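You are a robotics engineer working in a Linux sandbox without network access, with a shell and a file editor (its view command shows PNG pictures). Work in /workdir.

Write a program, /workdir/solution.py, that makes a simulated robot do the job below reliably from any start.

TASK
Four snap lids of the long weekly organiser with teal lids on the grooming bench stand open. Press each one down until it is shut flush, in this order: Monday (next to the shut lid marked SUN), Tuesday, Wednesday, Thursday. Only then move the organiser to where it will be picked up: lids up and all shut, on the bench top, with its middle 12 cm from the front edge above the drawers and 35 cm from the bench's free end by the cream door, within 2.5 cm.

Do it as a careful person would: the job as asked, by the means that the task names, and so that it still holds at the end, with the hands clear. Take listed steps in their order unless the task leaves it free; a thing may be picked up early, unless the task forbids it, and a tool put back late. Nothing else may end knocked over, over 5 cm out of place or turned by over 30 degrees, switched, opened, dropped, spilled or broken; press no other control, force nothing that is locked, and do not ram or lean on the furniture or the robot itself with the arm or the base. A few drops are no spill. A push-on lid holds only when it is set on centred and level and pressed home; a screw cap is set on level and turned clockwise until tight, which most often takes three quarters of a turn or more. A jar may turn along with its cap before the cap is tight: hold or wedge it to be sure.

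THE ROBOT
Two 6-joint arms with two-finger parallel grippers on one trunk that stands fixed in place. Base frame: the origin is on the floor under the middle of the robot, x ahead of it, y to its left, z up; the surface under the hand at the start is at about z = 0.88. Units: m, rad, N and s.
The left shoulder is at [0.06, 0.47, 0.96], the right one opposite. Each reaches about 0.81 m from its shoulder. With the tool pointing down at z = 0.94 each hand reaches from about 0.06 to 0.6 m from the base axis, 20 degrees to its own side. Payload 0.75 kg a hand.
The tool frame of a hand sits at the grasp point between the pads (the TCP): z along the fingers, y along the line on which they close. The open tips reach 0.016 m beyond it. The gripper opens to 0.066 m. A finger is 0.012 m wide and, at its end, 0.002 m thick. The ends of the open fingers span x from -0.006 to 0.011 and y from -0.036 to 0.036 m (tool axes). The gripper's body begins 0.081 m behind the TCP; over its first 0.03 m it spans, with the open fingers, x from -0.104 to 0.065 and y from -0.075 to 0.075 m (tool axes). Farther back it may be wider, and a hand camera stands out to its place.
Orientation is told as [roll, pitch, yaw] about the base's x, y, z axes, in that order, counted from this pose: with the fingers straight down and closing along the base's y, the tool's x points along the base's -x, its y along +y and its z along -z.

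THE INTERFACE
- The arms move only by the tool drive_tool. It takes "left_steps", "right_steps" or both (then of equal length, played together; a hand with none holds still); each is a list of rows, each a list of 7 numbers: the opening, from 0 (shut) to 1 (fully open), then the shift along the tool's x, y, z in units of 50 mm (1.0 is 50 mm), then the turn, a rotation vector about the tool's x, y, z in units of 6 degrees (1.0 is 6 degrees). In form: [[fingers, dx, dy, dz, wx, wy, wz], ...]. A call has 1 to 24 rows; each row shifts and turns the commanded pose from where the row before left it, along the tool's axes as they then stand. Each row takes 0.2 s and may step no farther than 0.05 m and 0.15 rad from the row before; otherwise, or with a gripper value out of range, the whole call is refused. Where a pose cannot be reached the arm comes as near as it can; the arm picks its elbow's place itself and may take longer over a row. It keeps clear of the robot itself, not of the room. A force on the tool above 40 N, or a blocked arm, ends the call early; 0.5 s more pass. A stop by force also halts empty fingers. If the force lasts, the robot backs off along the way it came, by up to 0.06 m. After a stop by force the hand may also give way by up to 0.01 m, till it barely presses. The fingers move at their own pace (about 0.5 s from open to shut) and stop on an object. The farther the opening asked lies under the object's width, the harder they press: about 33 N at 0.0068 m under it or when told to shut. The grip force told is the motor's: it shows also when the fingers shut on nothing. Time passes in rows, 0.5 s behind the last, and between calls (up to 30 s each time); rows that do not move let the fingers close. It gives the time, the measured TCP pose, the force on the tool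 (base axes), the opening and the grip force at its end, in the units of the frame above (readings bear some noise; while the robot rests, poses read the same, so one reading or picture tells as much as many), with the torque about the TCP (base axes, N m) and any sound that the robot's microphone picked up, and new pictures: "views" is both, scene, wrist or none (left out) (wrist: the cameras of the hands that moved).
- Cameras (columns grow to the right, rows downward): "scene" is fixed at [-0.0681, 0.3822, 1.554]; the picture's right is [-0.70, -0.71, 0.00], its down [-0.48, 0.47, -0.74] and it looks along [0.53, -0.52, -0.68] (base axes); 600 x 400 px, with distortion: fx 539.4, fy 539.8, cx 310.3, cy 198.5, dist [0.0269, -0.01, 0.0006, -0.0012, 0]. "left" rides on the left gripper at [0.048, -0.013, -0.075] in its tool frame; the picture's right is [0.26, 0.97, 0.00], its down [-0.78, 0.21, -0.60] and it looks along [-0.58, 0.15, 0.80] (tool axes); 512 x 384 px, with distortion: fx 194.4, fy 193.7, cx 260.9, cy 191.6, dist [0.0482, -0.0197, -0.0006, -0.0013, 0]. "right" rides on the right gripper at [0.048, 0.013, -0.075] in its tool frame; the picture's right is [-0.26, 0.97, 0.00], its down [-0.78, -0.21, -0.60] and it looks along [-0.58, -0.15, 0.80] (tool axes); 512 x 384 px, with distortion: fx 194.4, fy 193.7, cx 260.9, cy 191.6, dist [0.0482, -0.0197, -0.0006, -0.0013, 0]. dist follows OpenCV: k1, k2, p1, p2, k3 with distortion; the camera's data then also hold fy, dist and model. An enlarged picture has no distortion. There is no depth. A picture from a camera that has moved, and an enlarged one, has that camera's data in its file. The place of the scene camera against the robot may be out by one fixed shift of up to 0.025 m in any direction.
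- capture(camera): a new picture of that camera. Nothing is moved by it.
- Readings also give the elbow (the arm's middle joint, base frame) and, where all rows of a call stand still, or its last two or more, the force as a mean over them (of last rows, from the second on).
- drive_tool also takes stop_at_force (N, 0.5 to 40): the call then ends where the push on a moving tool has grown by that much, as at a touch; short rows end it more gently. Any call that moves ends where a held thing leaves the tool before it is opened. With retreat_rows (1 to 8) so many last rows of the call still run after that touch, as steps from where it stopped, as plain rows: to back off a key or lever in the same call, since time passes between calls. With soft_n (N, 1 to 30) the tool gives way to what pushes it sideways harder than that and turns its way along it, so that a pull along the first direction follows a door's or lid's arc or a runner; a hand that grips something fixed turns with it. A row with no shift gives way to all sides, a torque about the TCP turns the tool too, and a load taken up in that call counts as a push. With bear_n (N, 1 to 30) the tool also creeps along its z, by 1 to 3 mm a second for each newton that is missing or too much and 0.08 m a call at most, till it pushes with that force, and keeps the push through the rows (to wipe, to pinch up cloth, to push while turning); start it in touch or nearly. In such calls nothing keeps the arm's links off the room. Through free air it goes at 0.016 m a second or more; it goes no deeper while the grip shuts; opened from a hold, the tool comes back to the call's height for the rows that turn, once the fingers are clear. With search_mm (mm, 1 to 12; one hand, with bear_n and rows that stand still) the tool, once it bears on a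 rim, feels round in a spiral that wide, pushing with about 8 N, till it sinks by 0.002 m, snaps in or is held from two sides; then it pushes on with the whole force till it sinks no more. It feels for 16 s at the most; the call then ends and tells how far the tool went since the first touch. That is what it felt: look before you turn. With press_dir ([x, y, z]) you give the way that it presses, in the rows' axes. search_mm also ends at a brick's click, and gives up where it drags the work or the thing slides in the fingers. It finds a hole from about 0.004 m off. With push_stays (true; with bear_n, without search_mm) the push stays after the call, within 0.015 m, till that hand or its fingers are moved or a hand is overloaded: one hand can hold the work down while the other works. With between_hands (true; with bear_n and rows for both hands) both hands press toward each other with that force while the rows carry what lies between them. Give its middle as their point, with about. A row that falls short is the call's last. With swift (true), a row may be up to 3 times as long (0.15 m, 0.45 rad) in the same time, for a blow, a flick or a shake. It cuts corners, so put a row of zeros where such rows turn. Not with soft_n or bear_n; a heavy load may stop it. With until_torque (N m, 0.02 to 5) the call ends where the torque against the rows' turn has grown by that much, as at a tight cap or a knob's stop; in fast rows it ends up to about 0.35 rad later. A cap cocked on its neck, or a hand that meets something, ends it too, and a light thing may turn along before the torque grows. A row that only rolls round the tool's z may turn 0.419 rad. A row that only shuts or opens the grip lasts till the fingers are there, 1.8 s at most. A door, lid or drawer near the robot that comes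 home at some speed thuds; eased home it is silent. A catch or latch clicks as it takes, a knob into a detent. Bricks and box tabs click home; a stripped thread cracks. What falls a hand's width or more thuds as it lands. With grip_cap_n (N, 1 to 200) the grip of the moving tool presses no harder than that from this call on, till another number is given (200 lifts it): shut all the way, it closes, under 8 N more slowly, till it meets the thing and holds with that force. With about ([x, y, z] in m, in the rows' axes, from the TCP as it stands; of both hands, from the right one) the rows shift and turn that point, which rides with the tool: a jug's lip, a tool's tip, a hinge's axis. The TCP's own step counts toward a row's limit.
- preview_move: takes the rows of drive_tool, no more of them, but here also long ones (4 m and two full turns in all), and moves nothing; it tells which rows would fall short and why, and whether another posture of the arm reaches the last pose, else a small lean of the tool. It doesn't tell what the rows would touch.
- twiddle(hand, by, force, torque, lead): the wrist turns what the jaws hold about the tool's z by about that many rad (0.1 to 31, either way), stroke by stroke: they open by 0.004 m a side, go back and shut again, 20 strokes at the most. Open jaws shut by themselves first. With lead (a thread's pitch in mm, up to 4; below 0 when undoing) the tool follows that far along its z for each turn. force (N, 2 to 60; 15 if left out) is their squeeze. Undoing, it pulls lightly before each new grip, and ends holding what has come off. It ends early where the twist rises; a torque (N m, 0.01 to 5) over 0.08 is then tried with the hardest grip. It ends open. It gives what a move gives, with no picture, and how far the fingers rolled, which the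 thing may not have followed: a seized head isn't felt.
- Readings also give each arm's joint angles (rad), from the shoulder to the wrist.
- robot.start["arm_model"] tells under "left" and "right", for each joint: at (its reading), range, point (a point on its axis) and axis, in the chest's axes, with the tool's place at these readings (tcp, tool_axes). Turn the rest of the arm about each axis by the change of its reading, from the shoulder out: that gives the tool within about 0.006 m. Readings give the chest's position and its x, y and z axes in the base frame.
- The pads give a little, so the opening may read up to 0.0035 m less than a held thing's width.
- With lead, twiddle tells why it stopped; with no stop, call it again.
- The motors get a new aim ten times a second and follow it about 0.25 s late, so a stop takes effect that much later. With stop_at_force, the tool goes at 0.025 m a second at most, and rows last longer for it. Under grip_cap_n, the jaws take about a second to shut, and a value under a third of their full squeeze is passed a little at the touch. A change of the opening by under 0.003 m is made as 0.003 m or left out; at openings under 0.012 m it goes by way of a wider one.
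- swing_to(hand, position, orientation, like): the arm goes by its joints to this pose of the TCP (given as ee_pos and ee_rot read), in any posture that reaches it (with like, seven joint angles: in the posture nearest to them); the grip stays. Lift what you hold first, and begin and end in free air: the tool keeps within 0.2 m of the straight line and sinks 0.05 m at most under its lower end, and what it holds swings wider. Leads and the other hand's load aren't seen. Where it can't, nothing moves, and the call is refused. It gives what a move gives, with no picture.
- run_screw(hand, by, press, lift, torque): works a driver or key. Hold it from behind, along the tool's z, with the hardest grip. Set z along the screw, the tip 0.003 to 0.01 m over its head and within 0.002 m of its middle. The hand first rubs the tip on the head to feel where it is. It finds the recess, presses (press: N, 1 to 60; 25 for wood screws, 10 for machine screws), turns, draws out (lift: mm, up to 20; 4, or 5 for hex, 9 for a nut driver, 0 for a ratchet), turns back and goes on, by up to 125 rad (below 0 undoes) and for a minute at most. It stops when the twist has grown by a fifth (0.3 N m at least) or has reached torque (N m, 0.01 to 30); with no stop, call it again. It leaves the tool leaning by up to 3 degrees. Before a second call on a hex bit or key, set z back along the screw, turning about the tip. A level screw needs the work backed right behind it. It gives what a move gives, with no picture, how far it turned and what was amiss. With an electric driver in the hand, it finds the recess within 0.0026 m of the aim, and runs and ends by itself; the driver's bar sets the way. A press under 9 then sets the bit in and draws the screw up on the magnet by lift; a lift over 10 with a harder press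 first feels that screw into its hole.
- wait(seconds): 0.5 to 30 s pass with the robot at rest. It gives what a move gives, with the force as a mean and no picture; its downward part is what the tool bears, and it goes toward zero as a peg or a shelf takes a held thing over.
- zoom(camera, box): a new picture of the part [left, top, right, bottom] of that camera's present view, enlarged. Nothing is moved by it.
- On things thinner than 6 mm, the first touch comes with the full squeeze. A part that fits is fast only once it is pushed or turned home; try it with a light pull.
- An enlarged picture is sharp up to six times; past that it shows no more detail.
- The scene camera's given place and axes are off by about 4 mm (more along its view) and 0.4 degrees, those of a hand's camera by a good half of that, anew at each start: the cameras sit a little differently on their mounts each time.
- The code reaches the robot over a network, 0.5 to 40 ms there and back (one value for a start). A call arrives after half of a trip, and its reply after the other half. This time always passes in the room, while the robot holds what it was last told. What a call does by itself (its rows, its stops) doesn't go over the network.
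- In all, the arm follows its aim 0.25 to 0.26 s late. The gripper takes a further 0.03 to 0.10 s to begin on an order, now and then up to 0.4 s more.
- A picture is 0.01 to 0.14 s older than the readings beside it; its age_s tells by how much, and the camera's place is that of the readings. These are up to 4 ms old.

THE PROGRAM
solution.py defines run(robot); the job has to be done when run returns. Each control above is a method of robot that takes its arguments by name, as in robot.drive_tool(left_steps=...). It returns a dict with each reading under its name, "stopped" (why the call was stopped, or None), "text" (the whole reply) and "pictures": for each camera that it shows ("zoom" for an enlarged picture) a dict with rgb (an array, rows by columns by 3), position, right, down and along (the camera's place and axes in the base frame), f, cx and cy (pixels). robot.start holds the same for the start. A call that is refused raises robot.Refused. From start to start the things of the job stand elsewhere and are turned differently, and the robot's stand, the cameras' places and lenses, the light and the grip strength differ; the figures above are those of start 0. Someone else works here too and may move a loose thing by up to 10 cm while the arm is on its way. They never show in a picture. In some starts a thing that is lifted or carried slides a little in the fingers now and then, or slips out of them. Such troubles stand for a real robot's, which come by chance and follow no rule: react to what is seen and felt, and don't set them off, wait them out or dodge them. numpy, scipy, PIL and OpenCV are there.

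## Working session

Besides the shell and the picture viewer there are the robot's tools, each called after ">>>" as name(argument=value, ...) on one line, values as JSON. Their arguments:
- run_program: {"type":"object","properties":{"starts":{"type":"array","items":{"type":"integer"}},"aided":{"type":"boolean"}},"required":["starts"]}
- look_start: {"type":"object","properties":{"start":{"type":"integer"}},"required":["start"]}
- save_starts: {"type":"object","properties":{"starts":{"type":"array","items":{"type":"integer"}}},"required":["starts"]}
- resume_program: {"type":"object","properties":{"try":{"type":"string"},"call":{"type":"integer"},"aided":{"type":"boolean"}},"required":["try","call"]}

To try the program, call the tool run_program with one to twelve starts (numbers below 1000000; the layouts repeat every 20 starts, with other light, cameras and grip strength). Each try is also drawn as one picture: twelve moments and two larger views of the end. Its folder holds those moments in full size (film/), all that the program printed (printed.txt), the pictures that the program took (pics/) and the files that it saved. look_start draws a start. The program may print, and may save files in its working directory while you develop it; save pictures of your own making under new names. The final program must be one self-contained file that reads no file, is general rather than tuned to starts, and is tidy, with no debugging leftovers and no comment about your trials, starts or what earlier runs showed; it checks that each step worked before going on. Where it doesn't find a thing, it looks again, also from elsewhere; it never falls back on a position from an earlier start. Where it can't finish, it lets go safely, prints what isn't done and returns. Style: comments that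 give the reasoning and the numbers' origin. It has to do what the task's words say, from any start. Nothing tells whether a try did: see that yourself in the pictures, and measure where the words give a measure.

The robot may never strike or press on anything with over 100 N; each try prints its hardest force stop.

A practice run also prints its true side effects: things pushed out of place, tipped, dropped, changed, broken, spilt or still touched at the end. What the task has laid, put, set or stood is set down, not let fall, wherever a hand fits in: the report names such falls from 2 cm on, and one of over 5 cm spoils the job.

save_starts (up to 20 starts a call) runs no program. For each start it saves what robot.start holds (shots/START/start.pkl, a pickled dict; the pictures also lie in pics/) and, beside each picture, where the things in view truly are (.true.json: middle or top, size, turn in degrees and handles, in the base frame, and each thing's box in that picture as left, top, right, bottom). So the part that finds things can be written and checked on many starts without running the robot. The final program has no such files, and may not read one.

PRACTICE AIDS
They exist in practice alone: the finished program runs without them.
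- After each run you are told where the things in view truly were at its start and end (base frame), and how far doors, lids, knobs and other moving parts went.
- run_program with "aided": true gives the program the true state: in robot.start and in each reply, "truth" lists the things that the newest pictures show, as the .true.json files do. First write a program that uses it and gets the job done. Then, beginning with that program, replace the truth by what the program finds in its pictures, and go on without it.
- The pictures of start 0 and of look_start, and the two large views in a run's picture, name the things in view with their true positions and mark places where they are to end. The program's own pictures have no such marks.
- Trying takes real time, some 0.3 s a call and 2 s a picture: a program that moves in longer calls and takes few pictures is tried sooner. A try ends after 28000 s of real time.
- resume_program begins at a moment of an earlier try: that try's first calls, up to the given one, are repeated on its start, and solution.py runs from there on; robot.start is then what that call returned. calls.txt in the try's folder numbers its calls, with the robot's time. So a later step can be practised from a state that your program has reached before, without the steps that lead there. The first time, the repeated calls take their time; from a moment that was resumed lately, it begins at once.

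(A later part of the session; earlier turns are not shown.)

```bash
cd /workdir && cat main.py
```

```text
"""Shut the four open lids of the weekly pill organiser, then carry it to its place.

The organiser is found by fitting a model of its seven lids to their teal outline. The
scene camera gives its rough place and its true heading; the hand's own camera gives its
place relative to the fingertips, whatever the error of the arm's readings. Each lid is
folded down with the shut fingertips and pressed until it clicks. The goal is measured
from the bench's corner, as the right hand's camera sees it from above.

Units: metres, radians and newtons, in the base frame unless said otherwise.
"""
import itertools

import cv2
import numpy as np
from scipy import ndimage, optimize
from scipy.spatial.transform import Rotation

# From the task.
BENCH_Z = 0.88
FROM_FRONT_EDGE, FROM_FREE_END, TOLERANCE = 0.12, 0.35, 0.025
DAYS = ["Sunday", "Monday", "Tuesday", "Wednesday", "Thursday", "Friday", "Saturday"]
TO_SHUT = [1, 2, 3, 4]

# The organiser's measures. Its own axes: x toward the hinges, y toward Sunday, z up from
# the middle of its underside. A lid's axes: from the hinge outward, toward Sunday, out of its top.
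PITCH = 0.032
HINGE = np.array([0.0225, 0.0, 0.023])
LID_CORNERS = np.array(list(itertools.product((0.0008, 0.051), (-0.0148, 0.0148), (-0.0004, 0.002))))
LIDS_AS_LEFT = np.radians([0, 75, 75, 75, 75, 0, 0])
GRIP_POINT = np.array([-0.003, 0.0, 0.007])  # mid-width with the lids' 6 mm tabs; tips clear of the bench
GRIP_OPENING = (0.040, 0.057)                # it is 0.050 wide with the tabs, and the pads give a little
FLUSH = np.radians(1.5)                      # 1.3 mm at a lid's front edge

# The hand, in tool axes.
DOWN = np.diag([-1.0, 1.0, -1.0])
TIP = np.array([0.0035, 0.0, 0.016])
CAMERA = np.array([0.048, 0.0, -0.075])
# Cross-sections of one finger: z, the span in x, and the thickness from its pad outward.
FINGER = [(0.016, (-0.002, 0.010), 0.002), (-0.034, (-0.020, 0.021), 0.023), (-0.050, (-0.027, 0.031), 0.027)]
UP = np.array([0.0, 0.0, 1.0])


class GiveUp(Exception):
    """The job cannot be finished; the message says what stands in the way."""


def turn(vector):
    return cv2.Rodrigues(np.asarray(vector, float))[0]


def turn_of(matrix):
    return Rotation.from_matrix(matrix).as_rotvec()


def about(axis, angle):
    return turn(np.eye(3)["xyz".index(axis)] * angle)


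def squared_up(axes):
    """The rotation nearest to a matrix of rounded axes."""
    u, _, vt = np.linalg.svd(np.array(axes, float))
    return u @ vt


def wrapped(angle):
    return (angle + np.pi) % (2 * np.pi) - np.pi


class Arm:
    """One arm, steered by its fingertips, with its joints' sag and friction fed forward."""

    JOINTS = [0, 1, 3, 4, 5, 6]  # the third of the seven readings is a dummy

    def __init__(self, robot, side):
        self.robot, self.side = robot, side
        self.sign = 1 if side == "left" else -1
        model, chest = robot.start["arm_model"][side], np.array(robot.start["chest position"])
        self.zero = np.array(model["at"])[self.JOINTS]
        self.limits = np.array(model["range"])[self.JOINTS]
        self.points = np.array(model["point"])[self.JOINTS] + chest
        self.axes = np.array(model["axis"])[self.JOINTS]
        self.axes /= np.linalg.norm(self.axes, axis=1)[:, None]
        self.tcp, self.tool = np.array(model["tcp"]) + chest, squared_up(model["tool_axes"]).T
        self.wrist_to_tcp = np.linalg.norm(self.tcp - self.points[4])
        # A joint rests behind its aim by a sag plus a friction band against its last motion.
        # These are typical values (sag, band); a Kalman filter adapts them after each free move.
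        self.lag = np.array([[0, 3], [-12, 14], [2, 7], [0, 2], [0, 3], [0, 3]]) * 1e-3
        self.lag_cov = np.array([np.diag([sd, sd / 2]) ** 2 for sd in np.array([5, 12, 8, 8, 8, 5]) * 1e-3])
        self.skew = np.zeros(3)  # turn about the fingertips from the hand as read to the true hand
        self.fingers, self.clicks, self.parked = 1.0, 0, False
        self.read(robot.start)
        self.aim = self.q.copy()

    def forward(self, q):
        """TCP place, tool axes and Jacobian at the joint angles q."""
        rot, shift, points, axes = np.eye(3), np.zeros(3), [], []
        for point, axis, angle in zip(self.points, self.axes, q - self.zero):
            points.append(rot @ point + shift)
            axes.append(rot @ axis)
            rot = rot @ turn(axis * angle)
            shift = points[-1] - rot @ point
        tcp = rot @ self.tcp + shift
        return tcp, rot @ self.tool, np.vstack([np.cross(axes, tcp - np.array(points)).T, np.transpose(axes)])

    def inverse(self, tcp, rot, q):
        """The joint angles nearest to q that give this pose."""
        for _ in range(60):
            now, now_rot, jac = self.forward(q)
            error = np.r_[tcp - now, turn_of(rot @ now_rot.T)]
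            if np.abs(error).max() < 1e-6:
                break
            step = np.linalg.solve(jac.T @ jac + 1e-5 * np.eye(6), jac.T @ error)
            q = q + step * min(1, 0.3 / np.abs(step).max())
        return q

    def posture(self, tip, rot):
        """Elbow-up joint angles for a pose, with the wrist's roll nearest to its middle."""
        out = tip - 0.2 * rot[:, 2] - self.points[1]
        q = np.array([-self.sign * np.arctan2(out[1], out[0]), 0.3, 1.2, 0, 1.3, 0])
        _, near, jac = self.forward(q)
        across = near.T @ rot[:, 0]
        q[5] = np.arctan2(across[1], across[0]) * np.sign(jac[3:, 5] @ near[:, 2])
        return self.inverse(tip - rot @ TIP, rot, q)

    def strain(self, poses):
        """Cost of holding these (tip, axes) poses; infinite if one is out of reach.

        Shoulder to wrist is 0.606 at full stretch. Toward that, friction reads as a large
        force and small errors of the joints grow, so more than 0.555 is avoided.
        """
        stretch = max(np.linalg.norm(tip - rot @ (TIP + self.wrist_to_tcp * UP) - self.points[1]) for tip, rot in poses)
        if stretch > 0.595:
            return np.inf
        for tip, rot in poses:
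            q = self.posture(tip, rot)
            if (q < self.limits[:, 0] + 0.1).any() or (q > self.limits[:, 1] - 0.1).any():
                return np.inf
        return 600 * max(0.0, stretch - 0.555)

    def read(self, reply):
        self.reply = reply
        self.tcp_now = np.array(reply[self.side + "_ee_pos"])
        self.rot_read = Rotation.from_euler("xyz", reply[self.side + "_ee_rot"]).as_matrix() @ DOWN
        self.q = self.inverse(self.tcp_now, self.rot_read, np.array(reply[self.side + "_joint angles"])[self.JOINTS])
        self.tip = self.tcp_now + self.rot_read @ TIP
        self.force = np.array(reply[self.side + "_contact_force"])
        self.opening = reply[self.side + "_opening"]

    def send(self, aims, **options):
        """Drive through a list of joint aims. False if the robot stopped or fell short."""
        rows, (place, rot, _) = [], self.forward(self.aim)
        for aim in aims:
            target, target_rot, _ = self.forward(aim)
            shift, twist = target - place, turn_of(rot.T @ target_rot)
            count = int(max(np.linalg.norm(shift) / 0.045, np.linalg.norm(twist) / 0.14)) + 1
            for _ in range(count):
                rows.append(np.r_[self.fingers, rot.T @ shift / count / 0.05, np.degrees(twist) / count / 6].tolist())
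                rot = rot @ turn(twist / count)
            place = target
        for first in range(0, len(rows), 24):
            self.read(self.robot.drive_tool(**{self.side + "_steps": rows[first:first + 24]}, **options))
            self.clicks += "click" in self.reply["text"]
            if self.reply["stopped"] or "out of reach" in self.reply["text"]:
                # The robot now aims at about where the arm is; the sag has to be learnt afresh.
                self.aim = self.q.copy()
                self.lag_cov[:, 0, 0] += 0.01 ** 2
                return False
        self.aim = aims[-1]
        return True

    def hold(self, rows=1, **options):
        return self.send([self.aim] * rows, **options)

    def move(self, tips, rot, step=0.02, free=True):
        """Take the fingertips along straight lines to the true tool axes rot, step per row.

        free says that nothing is touched at the end, so that the error left is the joints' own.
        """
        rot = turn(-self.skew) @ rot
        start, start_rot = self.tip, self.rot_read
        q, reached, aim, way, aims = self.q, self.q.copy(), self.aim, np.zeros(6), []
        for tip in np.atleast_2d(tips):
            twist = turn_of(start_rot.T @ rot)
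            count = int(max(np.linalg.norm(tip - start) / step, np.linalg.norm(twist) / 0.08)) + 1
            for part in np.arange(1, count + 1) / count:
                here = start_rot @ turn(twist * part)
                q = self.inverse(start + (tip - start) * part - here @ TIP, here, q)
                moves = np.abs(q - reached) > 0.002  # less is within the readings' rounding
                way[moves], reached[moves] = np.sign(q - reached)[moves], q[moves]
                aim = np.where(moves, q + self.lag[:, 0] + way * self.lag[:, 1], aim)
                aims.append(aim)
            start, start_rot = tip, rot
        done = self.send(aims)
        if done and free:
            self.learn(way)
        return done

    def learn(self, way):
        for joint in np.flatnonzero(way):
            h, cov = np.array([1, way[joint]]), self.lag_cov[joint] + np.diag([0.002, 0.0005]) ** 2
            gain = cov @ h / (h @ cov @ h + 0.002 ** 2)
            self.lag[joint] += gain * (self.aim[joint] - self.q[joint] - h @ self.lag[joint])
            self.lag_cov[joint] = cov - np.outer(gain, h @ cov)

    def rise(self, height):
        """Straight up, until the fingertips are this far over the bench."""
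        if self.tip[2] < BENCH_Z + height - 0.005:
            self.move(np.r_[self.tip[:2], BENCH_Z + height], turn(self.skew) @ self.rot_read, step=0.015)

    def travel(self, tip, rot):
        """To a pose in free air, over the tops of open lids (0.073); far ones go by the joints."""
        self.parked = False
        for pace in (0.1, 0.05, 0.03):
            self.rise(min(0.11, tip[2] - BENCH_Z))
            goal = self.posture(tip, turn(-self.skew) @ rot)
            if np.abs(goal - self.q).max() > 0.45:
                goal = goal + self.lag[:, 0] + np.sign(goal - self.q) * self.lag[:, 1]
                count = int(np.abs(goal - self.aim).max() / pace) + 1
                if not self.send(list(np.linspace(self.aim, goal, count + 1)[1:])):
                    continue
            if self.move(tip, rot, step=pace / 4):
                return
        raise GiveUp(f"the {self.side} arm is stopped on its way")

    def park(self):
        """Out to its own side, in front of its shoulder, clear of the work and of the cameras."""
        if not self.parked:
            self.travel(np.array([0.28, 0.52 * self.sign, BENCH_Z + 0.2]), DOWN)
            self.parked = True


class Organiser:
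    """An estimate of the organiser, with the skew of the camera that it was seen through."""

    def __init__(self, place, yaw, lids, skew=(0, 0, 0)):
        self.place, self.yaw = np.array(place, float), float(yaw)
        self.lids, self.skew = np.array(lids, float), np.array(skew, float)
        self.axes = about("z", self.yaw)

    def shifted(self, shift=0.0, angle=0.0):
        return Organiser(self.place + shift, self.yaw + angle, self.lids, self.skew)

    def point(self, own):
        return self.place + np.asarray(own) @ self.axes.T

    def on_lid(self, day, local):
        """Points given in a lid's axes."""
        cos, sin = np.cos(self.lids[day]), np.sin(self.lids[day])
        out, side, top = np.moveaxis(local, -1, 0)
        return self.point(HINGE + np.stack([top * sin - out * cos, side + PITCH * (3 - day), out * sin + top * cos], -1))

    def by_hinge(self, day, ahead, up):
        """A point in a lid's mid-plane, so far in front of its hinge and over it."""
        return self.point(HINGE + [-ahead, PITCH * (3 - day), up])


class View:
    """One picture, in which the organiser and the bench's corner can be measured."""

    def __init__(self, picture, arm=None):
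        self.axes = squared_up([picture["right"], picture["down"], picture["along"]])
        self.eye = np.array(picture["position"], float)
        self.focal = np.array([picture["f"], picture.get("fy", picture["f"])], float)
        self.centre = np.array([picture["cx"], picture["cy"]], float)
        self.dist = np.array(picture.get("dist", np.zeros(5)), float)
        # A hand reads up to 6 degrees and some mm wrong; the scene camera 0.4 degrees and 25 mm.
        self.pivot, self.skew = (arm.tip, arm.skew) if arm else (self.eye, np.zeros(3))
        self.tilt_sd, self.height_sd = (np.radians(3), 0.01) if arm else (np.radians(0.4), 0.02)
        self.free = np.ones(picture["rgb"].shape[:2], np.uint8)
        if arm:
            self.blank_fingers(arm)

        # The bench is the palest large thing in view: it sets white, whatever the light and cast.
        image = cv2.GaussianBlur(picture["rgb"].astype(np.float32), (0, 0), 0.7)
        grey = image.mean(2)
        pale = (grey >= np.percentile(grey, 75)) & (np.ptp(image, axis=2) < 0.3 * grey)
        white = np.median(image[pale], 0) if pale.any() else np.float32(255)
        red, green, blue = np.moveaxis(image / white, 2, 0)
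        self.light = (red + green + blue) / 3
        self.teal = np.minimum(green, 1.1 * blue) - red
        # The lids have under half as much red as green; the cabinets and the toothbrush have more.
        self.lid_pixels = (self.teal > 0.33 * green + 0.04) & (blue < 1.3 * green) & (self.free > 0)
        plain = (self.teal < 0.08) & (self.light > 0.3) & (self.free > 0)  # dark may be an arm in front
        self.vote = (self.lid_pixels - 0.7 * plain).astype(np.float32)

    def blank_fingers(self, arm):
        for side in (-1, 1):
            own = [(x, side * (arm.opening / 2 + y), z) for z, xs, thick in FINGER for x in xs for y in (0, thick)]
            pixels = self.project(arm.tcp_now + np.array(own) @ arm.rot_read.T, np.zeros(3))
            cv2.fillConvexPoly(self.free, cv2.convexHull(pixels.astype(np.int32)), 0)
        self.free = cv2.erode(self.free, np.ones((9, 9), np.uint8))

    def project(self, points, skew):
        cam = (self.pivot + (points - self.pivot) @ turn(skew) - self.eye) @ self.axes.T
        x, y = np.moveaxis(cam[..., :2] / np.maximum(cam[..., 2:], 0.005), -1, 0)
        r2 = np.minimum(x * x + y * y, 2.9)  # the lens model holds only out to the picture's corners
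        k1, k2, p1, p2, k3 = self.dist
        gain = 1 + r2 * (k1 + r2 * (k2 + r2 * k3))
        bent = [x * gain + 2 * p1 * x * y + p2 * (r2 + 2 * x * x), y * gain + 2 * p2 * x * y + p1 * (r2 + 2 * y * y)]
        return np.stack(bent, -1) * self.focal + self.centre

    def on_level(self, pixels, z):
        """Where the downward rays through these pixels meet the level z."""
< truncated lines 305-456 >
        """
        cell, best = 0.002, None
        xs, ys = np.arange(-0.42, 0.16, cell), np.arange(-0.26, 0.56, cell)
        grid = np.stack([*np.meshgrid(xs, ys, indexing="ij"), np.zeros((len(xs), len(ys)))], -1)
        allowed = (grid[..., 0] < -0.03) & (grid[..., 1] > 0.04)
        for yaw in np.radians(np.arange(-16, 16.1, 1)):
            pixels = self.project(box.place + grid @ about("z", yaw).T, box.skew).astype(np.float32)
            light = cv2.remap(self.light, pixels, None, cv2.INTER_LINEAR)
            seen = cv2.erode(cv2.remap(self.free, pixels, None, cv2.INTER_NEAREST), np.ones((5, 5)))
            evidence = []
            for axis, inward in ((0, 2), (1, -2)):
                inside, outside = np.roll(light, -inward, axis), np.roll(light, inward, axis)
                step = np.clip(1 - outside / (inside + 1e-6), 0, 1) * (inside > 0.5)
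                evidence.append(seen * cell * (np.tanh(step / 0.25) - 0.35))
            front, end = np.cumsum(evidence[0], 1), np.cumsum(evidence[1][::-1], 0)[::-1]
            score = np.where(allowed & (front > 0.02) & (end > 0.02), front + end, 0)  # 4 cm of each at least
            at = np.unravel_index(np.argmax(score), score.shape)
            if score[at] > (best[0] if best else 0.08):
                best = score[at], box.place + about("z", yaw) @ grid[at], yaw
        return best and best[1:]


class Job:
    def __init__(self, robot):
        self.robot = robot
        self.left, self.right = Arm(robot, "left"), Arm(robot, "right")
        self.arm = None        # the one that is at work
        self.box = None        # the latest estimate of the organiser
        self.calibrated = None  # the arm and tool axes for which the heading's skew is known
        self.shut, self.placed = set(), False

    # ----- looking -----

    def use(self, arm):
        (self.right if arm is self.left else self.left).park()
        self.arm = arm

    def search(self):
        """Find the organiser anew: by the scene camera with the arms aside, then by each hand's."""
        for arm in (self.arm, self.left, self.right):
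            if arm:
                arm.park()
        self.calibrated = None
        box = View(self.robot.capture(camera="scene")["pictures"]["scene"]).find(self.box)
        for x, y in itertools.product((0.30, 0.22), (-0.12, 0.12, -0.35, 0.3)):
            if box:
                break
            arm = self.left if y > 0 else self.right
            self.use(arm)
            arm.fingers = 0.0
            arm.travel(np.array([x, y, BENCH_Z + 0.2]), about("y", -0.45) @ DOWN)
            arm.hold(views="wrist")
            box = View(arm.reply["pictures"][arm.side], arm).find(self.box, with_lids=True)
        if not box:
            raise GiveUp("the organiser is not to be seen standing on the bench")
        self.box = box

    def look(self, arm, tip, rot, with_lids=False):
        """Measure the organiser from this pose. The view, or None if it had to be searched for.

        One hand's picture cannot tell a turned hand from a turned organiser. So for each new
        attitude of the hand, the heading is taken from the scene camera, or, if that is blocked
        and the organiser has stayed put, from the last look.
        """
        self.use(arm)
        arm.travel(tip, rot)
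        known = self.calibrated and self.calibrated[0] is arm and np.linalg.norm(turn_of(self.calibrated[1].T @ rot)) < 0.2
        arm.hold(views="wrist" if known else "both")
        pictures = arm.reply["pictures"]
        view = View(pictures[arm.side], arm)
        box = view.find(self.box, with_lids)
        if box and not known:
            reference = View(pictures["scene"]).find(box) or self.box
            error = wrapped(reference.yaw - box.yaw)
            if np.linalg.norm((reference.place - box.place)[:2]) < 0.05 and abs(error + arm.skew[2]) < np.radians(13):
                swing = about("z", error)
                box = Organiser(arm.tip + swing @ (box.place - arm.tip), reference.yaw, box.lids,
                                turn_of(swing @ turn(box.skew)))
                self.calibrated = arm, rot
            else:
                box = None
        if not box:
            self.search()
            return None
        self.box, arm.skew = box, box.skew
        return view

    def settle(self, plan, slack, with_lids=False):
        """Look from plan()'s pose until that pose lies within slack of where the look was taken."""
        for _ in range(7):
            arm, tip, rot = plan()
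            if self.look(arm, tip, rot, with_lids):
                arm_now, tip, rot = plan()
                turned = np.linalg.norm(turn_of(turn(arm.skew) @ arm.rot_read @ rot.T))
                if arm_now is arm and np.linalg.norm(tip - arm.tip) < slack and turned < 0.2:
                    return arm, rot
        raise GiveUp("the organiser cannot be pinned down")

    # ----- the lids -----

    def lid_stance(self, day):
        """The arm, the place to look from and the tool axes for shutting this lid.

        The shut fingers are a wedge of about 22 degrees a side. Leaning it 30 degrees over the
        organiser's front keeps it off the next open lid and adds reach. It may lean more, or
        sideways (best over the shut lids on Sunday's side), where the arms need that.
        """
        box, options = self.box, []
        for arm, lean, side in itertools.product((self.left, self.right), range(20, 56, 5), (0, 10, 20, -8)):
            rot = box.axes @ about("x", np.radians(-side)) @ about("y", np.radians(-lean)) @ DOWN
            # From here the organiser fills the half of the picture that the fingers leave free.
            lookout = box.by_hinge(day, 0.025, 0) - rot @ [0.035, 0, 0.10]
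            cost = abs(lean - 30) + (0.5 * side if side >= 0 else -1.5 * side) + (0 if arm is self.arm else 6)
            options.append((cost, arm, lookout, rot))
        best = (np.inf,)
        for cost, arm, lookout, rot in sorted(options, key=lambda option: option[0]):
            if cost < best[0]:
                cost += arm.strain([(tip, rot) for tip in (lookout, box.by_hinge(day, -0.012, 0.07))])
                best = min(best, (cost, arm, lookout, rot), key=lambda option: option[0])
        if best[0] == np.inf:
            raise GiveUp(f"neither hand reaches {DAYS[day]}'s lid")
        best[1].fingers = 0.0
        return best[1:]

    def fold(self, arm, rot, day):
        """Bring the fingertips in behind the lid and fold it down along an arc about its hinge."""
        def arc(radius, angle):
            return self.box.by_hinge(day, radius * np.cos(angle), radius * np.sin(angle) + 0.002)

        # Start about 12 mm behind the lid and so high that only the wedge's narrow end passes its neighbour.
        angle = self.box.lids[day]
        behind = arc(0.042 + 0.02 * max(0, np.arccos(-rot[2, 2]) - 0.52), angle + 0.52)
        if not arm.move([np.r_[behind[:2], self.box.by_hinge(day, 0, 0.07)[2]]], rot):
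            return False
        # A last look before the touch: the organiser may have been moved meanwhile.
        arm.hold(views="wrist")
        near = View(arm.reply["pictures"][arm.side], arm).refine(self.box, lid_sd=0.003, tilt_sd=0.003)
        if angle > 0.8 and (not near or np.linalg.norm(near.place - self.box.place) > 0.012):
            return False
        self.near = near
        # The tips end 38 mm from the hinge: near the catch, but inside the front wall, so it doesn't tip.
        path = [arc(0.036, a) for a in np.arange(angle, 0.35, -0.25)] + [arc(0.038, 0.3)]
        return (arm.move(behind, rot, step=0.01) and arm.move(path, rot, step=0.008)
                and arm.move(arc(0.038, 0), rot, step=0.005, free=False))

    def press(self, arm, clicks):
        """Press until the catch clicks. The soft arm adds about 3 N for each 4 mm of aim."""
        spot = arm.tip
        for _ in range(14):
            if arm.clicks > clicks or arm.force[2] > 36:
                break
            place, rot, _ = arm.forward(arm.aim)
            drift = np.r_[(arm.tip - spot)[:2], 0]  # the arm yields outward and would drag the organiser
            if not arm.send([arm.inverse(place - 0.004 * UP - 0.7 * drift, rot, arm.aim)]):
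                break

    def shut_lid(self, day):
        clicked, pressed = False, 0
        for _ in range(8):
            arm, rot = self.settle(lambda: self.lid_stance(day), 0.02, with_lids=True)
            if self.box.lids[day] < FLUSH and (clicked or pressed > 1):
                self.shut.add(day)
                print(f"{DAYS[day]} is shut")
                return
            clicks = arm.clicks
            if self.fold(arm, rot, day):
                self.press(arm, clicks)
                clicked, pressed = arm.clicks > clicks, pressed + 1
                self.box.lids[day] = 0.0
            arm.rise(0.11)
        raise GiveUp(f"{DAYS[day]}'s lid does not stay shut")

    # ----- the carry -----

    @staticmethod
    def straddling(arm, yaw, lean):
        """Tool axes with the fingers across the organiser, leaning from the arm's side, camera uppermost."""
        return about("z", yaw) @ about("x", -arm.sign * np.radians(lean)) @ about("z", arm.sign * np.pi / 2) @ DOWN

    def find_goal(self):
        """Measure the goal and the bench's heading from a view of the organiser and both edges.

        At 45 degrees' lean the right hand's camera looks down and a little toward the free end,
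        and sees the organiser between the open fingers.
        """
        arm, rot = self.right, self.straddling(self.right, 0, 45)
        for ahead, left, height in ((-0.02, 0.03, 0.25), (-0.02, 0.1, 0.25), (-0.05, 0.06, 0.28), (0, 0, 0.21)) * 2:
            tip = self.box.place + [ahead, left, height] + rot @ (TIP - CAMERA)
            for _ in range(15):
                if arm.strain([(tip, rot)]) > 12:
                    tip = tip - [0.004, 0.015, 0]
            arm.fingers = 1.0
            view = self.look(arm, tip, rot)
            corner = view and view.bench_corner(self.box)
            if corner:
                return corner[0] + about("z", corner[1]) @ [FROM_FRONT_EDGE, -FROM_FREE_END, 0], corner[1]
        raise GiveUp("the bench's front edge and free end are not to be seen")

    def grip_stance(self, goal, heading):
        """Arm, grip point (organiser's axes), lean and drop-off place; short of the goal only if need be.

        A lean of 20 degrees gives the camera a good view; past 30 the gripper's body nears the bench.
        """
        box, best = self.box, (np.inf,)
        for share, arm, lean, off in itertools.product((1, 0.7, 0.4), (self.right, self.left), (20, 25, 30), (0, 0.025)):
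            cost = 200 * (1 - share) + 0.4 * (lean - 20) + 500 * off + (0 if arm is self.arm else 6)
            if cost < best[0]:
                grip, drop = GRIP_POINT + [0, arm.sign * off, 0], box.place + share * (goal - box.place)
                ends = ((box.point(grip), box.yaw), (drop + about("z", heading) @ grip, heading))
                cost += arm.strain([(tip + 0.06 * UP, self.straddling(arm, yaw, lean)) for tip, yaw in ends])
                best = min(best, (cost, arm, grip, lean, drop), key=lambda option: option[0])
        if best[0] == np.inf:
            raise GiveUp("neither hand reaches the organiser")
        return best[1:]

    def carry(self, goal, heading):
        """One try at carrying the organiser, 12 mm over the bench so that a slip does no harm."""
        def hover():
            arm, grip, lean, _ = self.grip_stance(goal, heading)
            arm.fingers = 1.0
            return arm, self.box.point(grip) + 0.06 * UP, self.straddling(arm, self.box.yaw, lean)

        def holding():
            return GRIP_OPENING[0] < arm.opening < GRIP_OPENING[1]

        # The open fingers clear it by 8 mm a side.
        arm, rot = self.settle(hover, 0.006)
        _, grip, lean, drop = self.grip_stance(goal, heading)
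        tip = self.box.point(grip)
        down = (arm.move(tip + 0.035 * UP, rot, step=0.008) and arm.move(tip, rot, step=0.005, free=False)
                and arm.tip[2] < tip[2] + 0.007)
        if down:
            arm.fingers = 0.0
            arm.hold(7, grip_cap_n=15)  # ample for so light a box, gentle on its plastic
        if down and holding():
            end, end_rot = drop + about("z", heading) @ grip, self.straddling(arm, heading, lean)
            end[2] = tip[2]
            # First toward the front edge, away from the things behind it, then along the edge.
            inward = about("z", heading)[:, 0]
            bend = tip + inward * ((end - tip) @ inward)
            for place, axes, step in ((tip, rot, 0.004), (bend, end_rot, 0.008), (end, end_rot, 0.01)):
                if not (arm.move(place + 0.012 * UP, axes, step=step) and holding()):
                    break
            if holding():
                arm.move(np.r_[arm.tip[:2], tip[2] - 0.001], turn(arm.skew) @ arm.rot_read, step=0.003, free=False)
            self.box = Organiser(self.box.place + np.r_[(arm.tip - tip)[:2], 0], heading, self.box.lids)
            self.calibrated = None
        self.let_go(arm)

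    @staticmethod
    def let_go(arm):
        arm.fingers = 1.0
        arm.hold(4)
        arm.rise(0.07)

    # ----- the whole job -----

    def work(self):
        self.box = View(self.robot.start["pictures"]["scene"]).find()
        if not self.box:
            self.search()
        for day in TO_SHUT:
            self.shut_lid(day)
        goal, heading = self.find_goal()
        for _ in range(6):
            self.carry(goal, heading)
            # Seen from the front, a lid that is not flush shows as a step in the row.
            self.settle(lambda: self.lid_stance(3), 0.03, with_lids=True)
            for day in np.flatnonzero(self.box.lids > FLUSH):
                self.shut.discard(day)
                self.shut_lid(day)
            miss = np.linalg.norm((self.box.place - goal)[:2])
            self.placed = miss < TOLERANCE / 2  # the other half is for the error of measuring
            if self.placed:
                print(f"the organiser stands {1000 * miss:.0f} mm from its place, all lids shut")
                return
        raise GiveUp("the organiser does not come to stand at its place")

    def undone(self):
        lids = [f"shutting {DAYS[day]}" for day in TO_SHUT if day not in self.shut]
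        return ", ".join(lids + ([] if self.placed else ["moving the organiser"])) or "nothing"


def run(robot):
    job = Job(robot)
    try:
        job.work()
    except (GiveUp, robot.Refused) as trouble:
        print(f"stopped: {trouble}; not done: {job.undone()}")
    try:
        if job.arm:
            if job.arm.fingers == 0 and job.arm.opening > GRIP_OPENING[0]:
                job.let_go(job.arm)
            job.arm.park()
    except (GiveUp, robot.Refused) as trouble:
        print(f"the hand is not parked: {trouble}")
```

```bash
cd /workdir && cat dev.py && ls runs && ls runs/009_start0 runs/009_start0/film
```

```text
# ---- dev harness ----
import pickle as _pk
np.set_printoptions(linewidth=200,suppress=True)
_LOG=[]; _T={}
def _tr(r):
    for x in r.get('truth') or []: _T[x['name']]=x
def _true():
    o=_T.get('pill organiser')
    if not o: return None
    return Organiser(np.array(o['centre'])-[0,0,0.011],np.radians(o['yaw']+90),np.radians([_T.get(f'pill organiser {d.lower()} lid',{}).get('now',0) for d in DAYS]))
def _cmp(b):
    t=_true()
    if b is None: return 'None'
    s=f"skew {np.degrees(b.skew).round(1)} lids {np.degrees(b.lids).round(1)} n{getattr(b,'support','')}"
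    if t: s=f"d {((b.place-t.place)*1e3).round(1)} {np.degrees(b.yaw-t.yaw):.1f} "+s+f" TRUE {t.place.round(3)} {np.degrees(t.yaw):.0f} tilt {_T['pill organiser']['tilt']} {np.degrees(t.lids).round(1)[1:5]}"
    else: s=f"{b.place.round(3)} {np.degrees(b.yaw):.1f} "+s
    return s
_read=Arm.read
def _rd(s,r):
    _read(s,r); _tr(r); _LOG.append((s.side,r,s.skew.copy()))
    ex=[l for l in r['text'].split('\n') if not l.startswith(('left_','right_','chest','time_s','left joints','right joints','pictures'))]
    if ex or r['stopped']: print('      !',r['time_s'],r['stopped'],ex,s.force)
Arm.read=_rd
_mv=Arm.move
def _m(s,tips,rot,**k):
    ok=_mv(s,tips,rot,**k); print(f"    mv {s.side[0]} t{s.reply['time_s']} {np.atleast_2d(tips)[-1].round(3)} err {((s.tip-np.atleast_2d(tips)[-1])*1e3).round(1)} F {s.force} op {s.opening}",'' if ok else 'FAIL'); return ok
Arm.move=_m
_lk=Job.look
def _l(s,arm,tip,rot,*a,**k):
    v=_lk(s,arm,tip,rot,*a,**k); print(f"LOOK {arm.side[0]} t{arm.reply['time_s']} lean {np.degrees(np.arccos(-rot[2,2])):.0f}",_cmp(s.box),'' if v else 'SEARCHED'); return v
Job.look=_l
_rf=View.refine
def _r(s,box,lid_sd,tilt_sd=None):
    b=_rf(s,box,lid_sd,tilt_sd)
    if tilt_sd: print('  NEAR',b and (((b.place-box.place)*1e3).round(1),b.support),'|',_cmp(b)[:30])
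    return b
View.refine=_r
_pr=Job.press
def _p(s,arm,c):
    t0=arm.tip; n=len(_LOG); _pr(s,arm,c); print('  PRESS steps',len(_LOG)-n,'F',arm.force,'drift',((arm.tip-t0)*1e3).round(1),'click',arm.clicks>c,'tip',((arm.tip-s.box.place)*1e3).round(1))
Job.press=_p
_fg=Job.find_goal
def _f(s):
    g=_fg(s); print('GOAL',g[0].round(4),np.degrees(g[1]).round(1)); return g
Job.find_goal=_f
_run=run
def run(robot):
    try: _run(robot)
    finally: _pk.dump(_LOG,open('log.pkl','wb'))
002_start1
003_start0
004_start9
005_start8
006_start9
007_start9
008_start9
009_start0
runs/009_start0:
calls.txt
film
film.png
log.pkl
pics
printed.txt
solution.py

runs/009_start0/film:
00_0s.png
01_9s.png
02_21s.png
03_32s.png
04_45s.png
05_56s.png
06_67s.png
07_79s.png
08_85s.png
09_96s.png
10_109s.png
11_120s.png
```

```bash
cd /workdir && sed -n 298,462p main.py
```

```text
        gain = 1 + r2 * (k1 + r2 * (k2 + r2 * k3))
        bent = [x * gain + 2 * p1 * x * y + p2 * (r2 + 2 * x * x), y * gain + 2 * p2 * x * y + p1 * (r2 + 2 * y * y)]
        return np.stack(bent, -1) * self.focal + self.centre

    def on_level(self, pixels, z):
        """Where the downward rays through these pixels meet the level z."""
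        normal = ((pixels - self.centre) / self.focal).astype(np.float32)
        flat = cv2.undistortPoints(normal[:, None], np.eye(3), self.dist)[:, 0]
        rays = np.c_[flat, np.ones(len(flat))] @ self.axes @ turn(self.skew).T
        rays = rays[rays[:, 2] < -0.15]
        eye = self.pivot + turn(self.skew) @ (self.eye - self.pivot)
        return eye + rays * ((z - eye[2]) / rays[:, 2:])

    @staticmethod
    def sample(image, pixels):
        return ndimage.map_coordinates(image, [pixels[..., 1], pixels[..., 0]], order=1, cval=0)

    def lid_shapes(self, box):
        return self.project(np.array([box.on_lid(day, LID_CORNERS) for day in range(7)]), box.skew)

    def paint(self, shapes):
        canvas = np.zeros_like(self.free)
        for shape in np.clip(shapes, -3000, 3000):
            cv2.fillConvexPoly(canvas, cv2.convexHull((shape * 16).astype(np.int32)), 1, shift=4)
        return canvas

    def overlap(self, box):
        """Teal pixels that the model's lids cover, less plain ones."""
        canvas = self.paint(self.lid_shapes(box))
        return cv2.mean(self.vote, canvas)[0] * cv2.countNonZero(canvas)

    def guesses(self, lids):
        """Rough poses from the largest teal patches within the arms' range, either way round."""
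        count, labels = cv2.connectedComponents(cv2.dilate(self.lid_pixels.astype(np.uint8), np.ones((13, 13))))
        patches = []
        for label in range(1, count):
            pixels = np.argwhere((labels == label) & self.lid_pixels)[:, ::-1]
            points = self.on_level(pixels, BENCH_Z + HINGE[2])[:, :2] if len(pixels) > 60 else []
            if len(points) > 60 and np.linalg.norm(np.median(points, 0) - [0.4, 0]) < 0.6:
                patches.append(points)
        patches.sort(key=len, reverse=True)
        near = [patch for patch in patches[:4] if np.linalg.norm(patch.mean(0) - patches[0].mean(0)) < 0.2]
        for points in patches[:2] + ([np.vstack(near)] if len(near) > 1 else []):
            middle, size, angle = cv2.minAreaRect(points.astype(np.float32))
            yaw = np.radians(angle) + (np.pi / 2 if size[0] > size[1] else 0)
            for flip in (0, np.pi):
                yield Organiser([*middle, BENCH_Z], wrapped(yaw + flip), lids, self.skew)

    def climb(self, box):
        """Hill-climb the overlap. The first step is one lid wide, to get out of a fit one lid off."""
        score = self.overlap(box)
        for step in PITCH / np.array([1, 2, 4, 8, 16]):
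            for _ in range(6):
                ways = [box.axes[:, 0], box.axes[:, 1]]
                if step < 0.01:
                    ways.append((box.place - self.eye) / np.linalg.norm(box.place - self.eye))
                tries = [box.shifted(sign * step * way) for way in ways for sign in (-1, 1)]
                tries += [box.shifted(angle=sign * step * 8) for sign in (-1, 1)]
                scores = [self.overlap(one) for one in tries]
                if max(scores) <= score:
                    break
                box, score = tries[int(np.argmax(scores))], max(scores)
        return box, score

    def swing_lids(self, box):
        """Give a lid another angle where that fits better by an eighth of a lid's area."""
        margin = cv2.countNonZero(self.paint(self.lid_shapes(box))) / 7 / 8
        for day in range(7):
            angles, scores = np.r_[box.lids[day], np.radians(np.arange(0, 121, 5))], []
            for angle in angles:
                box.lids[day] = angle
                scores.append(self.overlap(box))
            scores[0] += margin
            box.lids[day] = angles[int(np.argmax(scores))]

    def outline(self, box):
        """Points on the model's outline that are in view: lid, place on it, pixel, outward normal."""
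        shapes, found = self.lid_shapes(box), []
        for day, shape in enumerate(shapes):
            hull = cv2.convexHull(shape.astype(np.float32), returnPoints=False)[:, 0]
            for i, j in zip(hull, np.roll(hull, 1)):
                length = np.linalg.norm(shape[j] - shape[i])
                if length > 5:
                    normal = (shape[j] - shape[i])[::-1] * [1, -1] / length
                    normal *= np.sign(normal @ (shape[i] - shape.mean(0)))
                    for part in np.linspace(0.15, 0.85, int(np.clip(length / 4, 3, 12))):
                        found.append([day, *(LID_CORNERS[i] * (1 - part) + LID_CORNERS[j] * part), *normal])
        found = np.reshape(found, (-1, 6))
        days, local, normals = found[:, 0].astype(int), found[:, 1:4], found[:, 4:]
        pixels = self.project(box.on_lid(days, local), box.skew)
        lids = cv2.morphologyEx(self.paint(shapes), cv2.MORPH_CLOSE, np.ones((5, 5)))
        keep = np.all([self.sample(lids, pixels + out * normals) == 0 for out in (2.5, 6)]
                      + [self.sample(self.free, pixels + out * normals) > 0 for out in (-4, 4)], 0)
        return days[keep], local[keep], pixels[keep], normals[keep]

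    def edges(self, pixels, normals, reach):
        """Where the teal ends along each normal, within reach pixels, and whether it does."""
        steps = np.arange(-reach - 1.5, reach + 1.6, 0.5)
        lines = pixels[:, None] + steps[None, :, None] * normals[:, None]
        teal, steps = self.sample(self.teal, lines), steps[3:-3]
        drop = (teal[:, :-6] - teal[:, 6:]) * (self.sample(self.free, lines)[:, 6:] > 0)
        drop = ndimage.gaussian_filter1d(drop, 1, axis=1)
        best = np.argmax(drop * (1 - 0.4 * np.abs(steps) / reach), 1)
        peak = drop[np.arange(len(best)), best]
        weight = (np.abs(np.arange(len(steps)) - best[:, None]) <= 3) * np.maximum(drop - 0.6 * peak[:, None], 0)
        return pixels + ((weight @ steps) / (weight.sum(1) + 1e-9))[:, None] * normals, peak > 0.04

    def refine(self, box, lid_sd, tilt_sd=None):
        """Fit pose, camera tilt and lid angles to the outline. None if the picture doesn't bear it out."""
        def pack(one):
            return np.r_[one.place, one.yaw, one.skew[:2], one.lids]

        def unpack(v):
            return Organiser(v[:3], v[3], v[6:], [v[4], v[5], self.skew[2]])

        def misfit(v):
            one = unpack(v)
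            off = ((self.project(one.on_lid(days, local), one.skew) - seen) * normals).sum(1)
            return np.r_[off * found, (v - prior) / spread]

        prior = pack(Organiser([*box.place[:2], BENCH_Z], box.yaw, box.lids, self.skew))
        spread = np.r_[1, 1, self.height_sd, 10, np.full(2, tilt_sd or self.tilt_sd), np.full(7, lid_sd)]
        for reach in (10, 6, 4, 3):
            days, local, pixels, normals = self.outline(box)
            if len(days) < 25:
                return None
            seen, found = self.edges(pixels, normals, reach)
            fit = optimize.least_squares(misfit, pack(box), loss="soft_l1", f_scale=reach / 6, max_nfev=15,
                                         x_scale=np.r_[np.full(3, 0.1), np.ones(10)])
            box = unpack(fit.x)
        box.support = np.sum(found & (np.abs(fit.fun[:len(days)]) < 1.5))
        upright = abs(box.place[2] - BENCH_Z) < 0.035 and np.linalg.norm(box.skew[:2]) < np.radians(13)
        return box if upright and box.support >= max(25, 0.7 * len(days)) else None

    def find(self, last=None, with_lids=False):
        """The organiser, wherever it is in this picture, or None."""
        lids = LIDS_AS_LEFT if last is None else last.lids
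        starts = list(self.guesses(lids))
        if last is not None:
            if lids.max() < 0.3:  # all shut, it looks the same either way round
                starts = [start for start in starts if np.cos(start.yaw - last.yaw) > 0]
            starts.append(Organiser(last.place, last.yaw, lids, self.skew))
        if not starts:
            return None
        rough, _ = max(map(self.climb, starts), key=lambda result: result[1])
        box = self.refine(rough, lid_sd=0.003)
        if with_lids:
            box = box or rough
            self.swing_lids(box)
            box = self.refine(box, lid_sd=np.where(np.isin(range(7), TO_SHUT), 0.03, 0.003))
        return box

    def bench_corner(self, box):
        """The corner of the front edge and the free end, and the bench's heading, or None.

        The picture is redrawn on the bench's level, which the organiser gives. Both edges are
        steps from the pale top to something darker, square to each other; every corner in
        front of the organiser and to its left is scored by the steps along its two edges.
        """
        cell, best = 0.002, None
        xs, ys = np.arange(-0.42, 0.16, cell), np.arange(-0.26, 0.56, cell)
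        grid = np.stack([*np.meshgrid(xs, ys, indexing="ij"), np.zeros((len(xs), len(ys)))], -1)
        allowed = (grid[..., 0] < -0.03) & (grid[..., 1] > 0.04)
        for yaw in np.radians(np.arange(-16, 16.1, 1)):
            pixels = self.project(box.place + grid @ about("z", yaw).T, box.skew).astype(np.float32)
```

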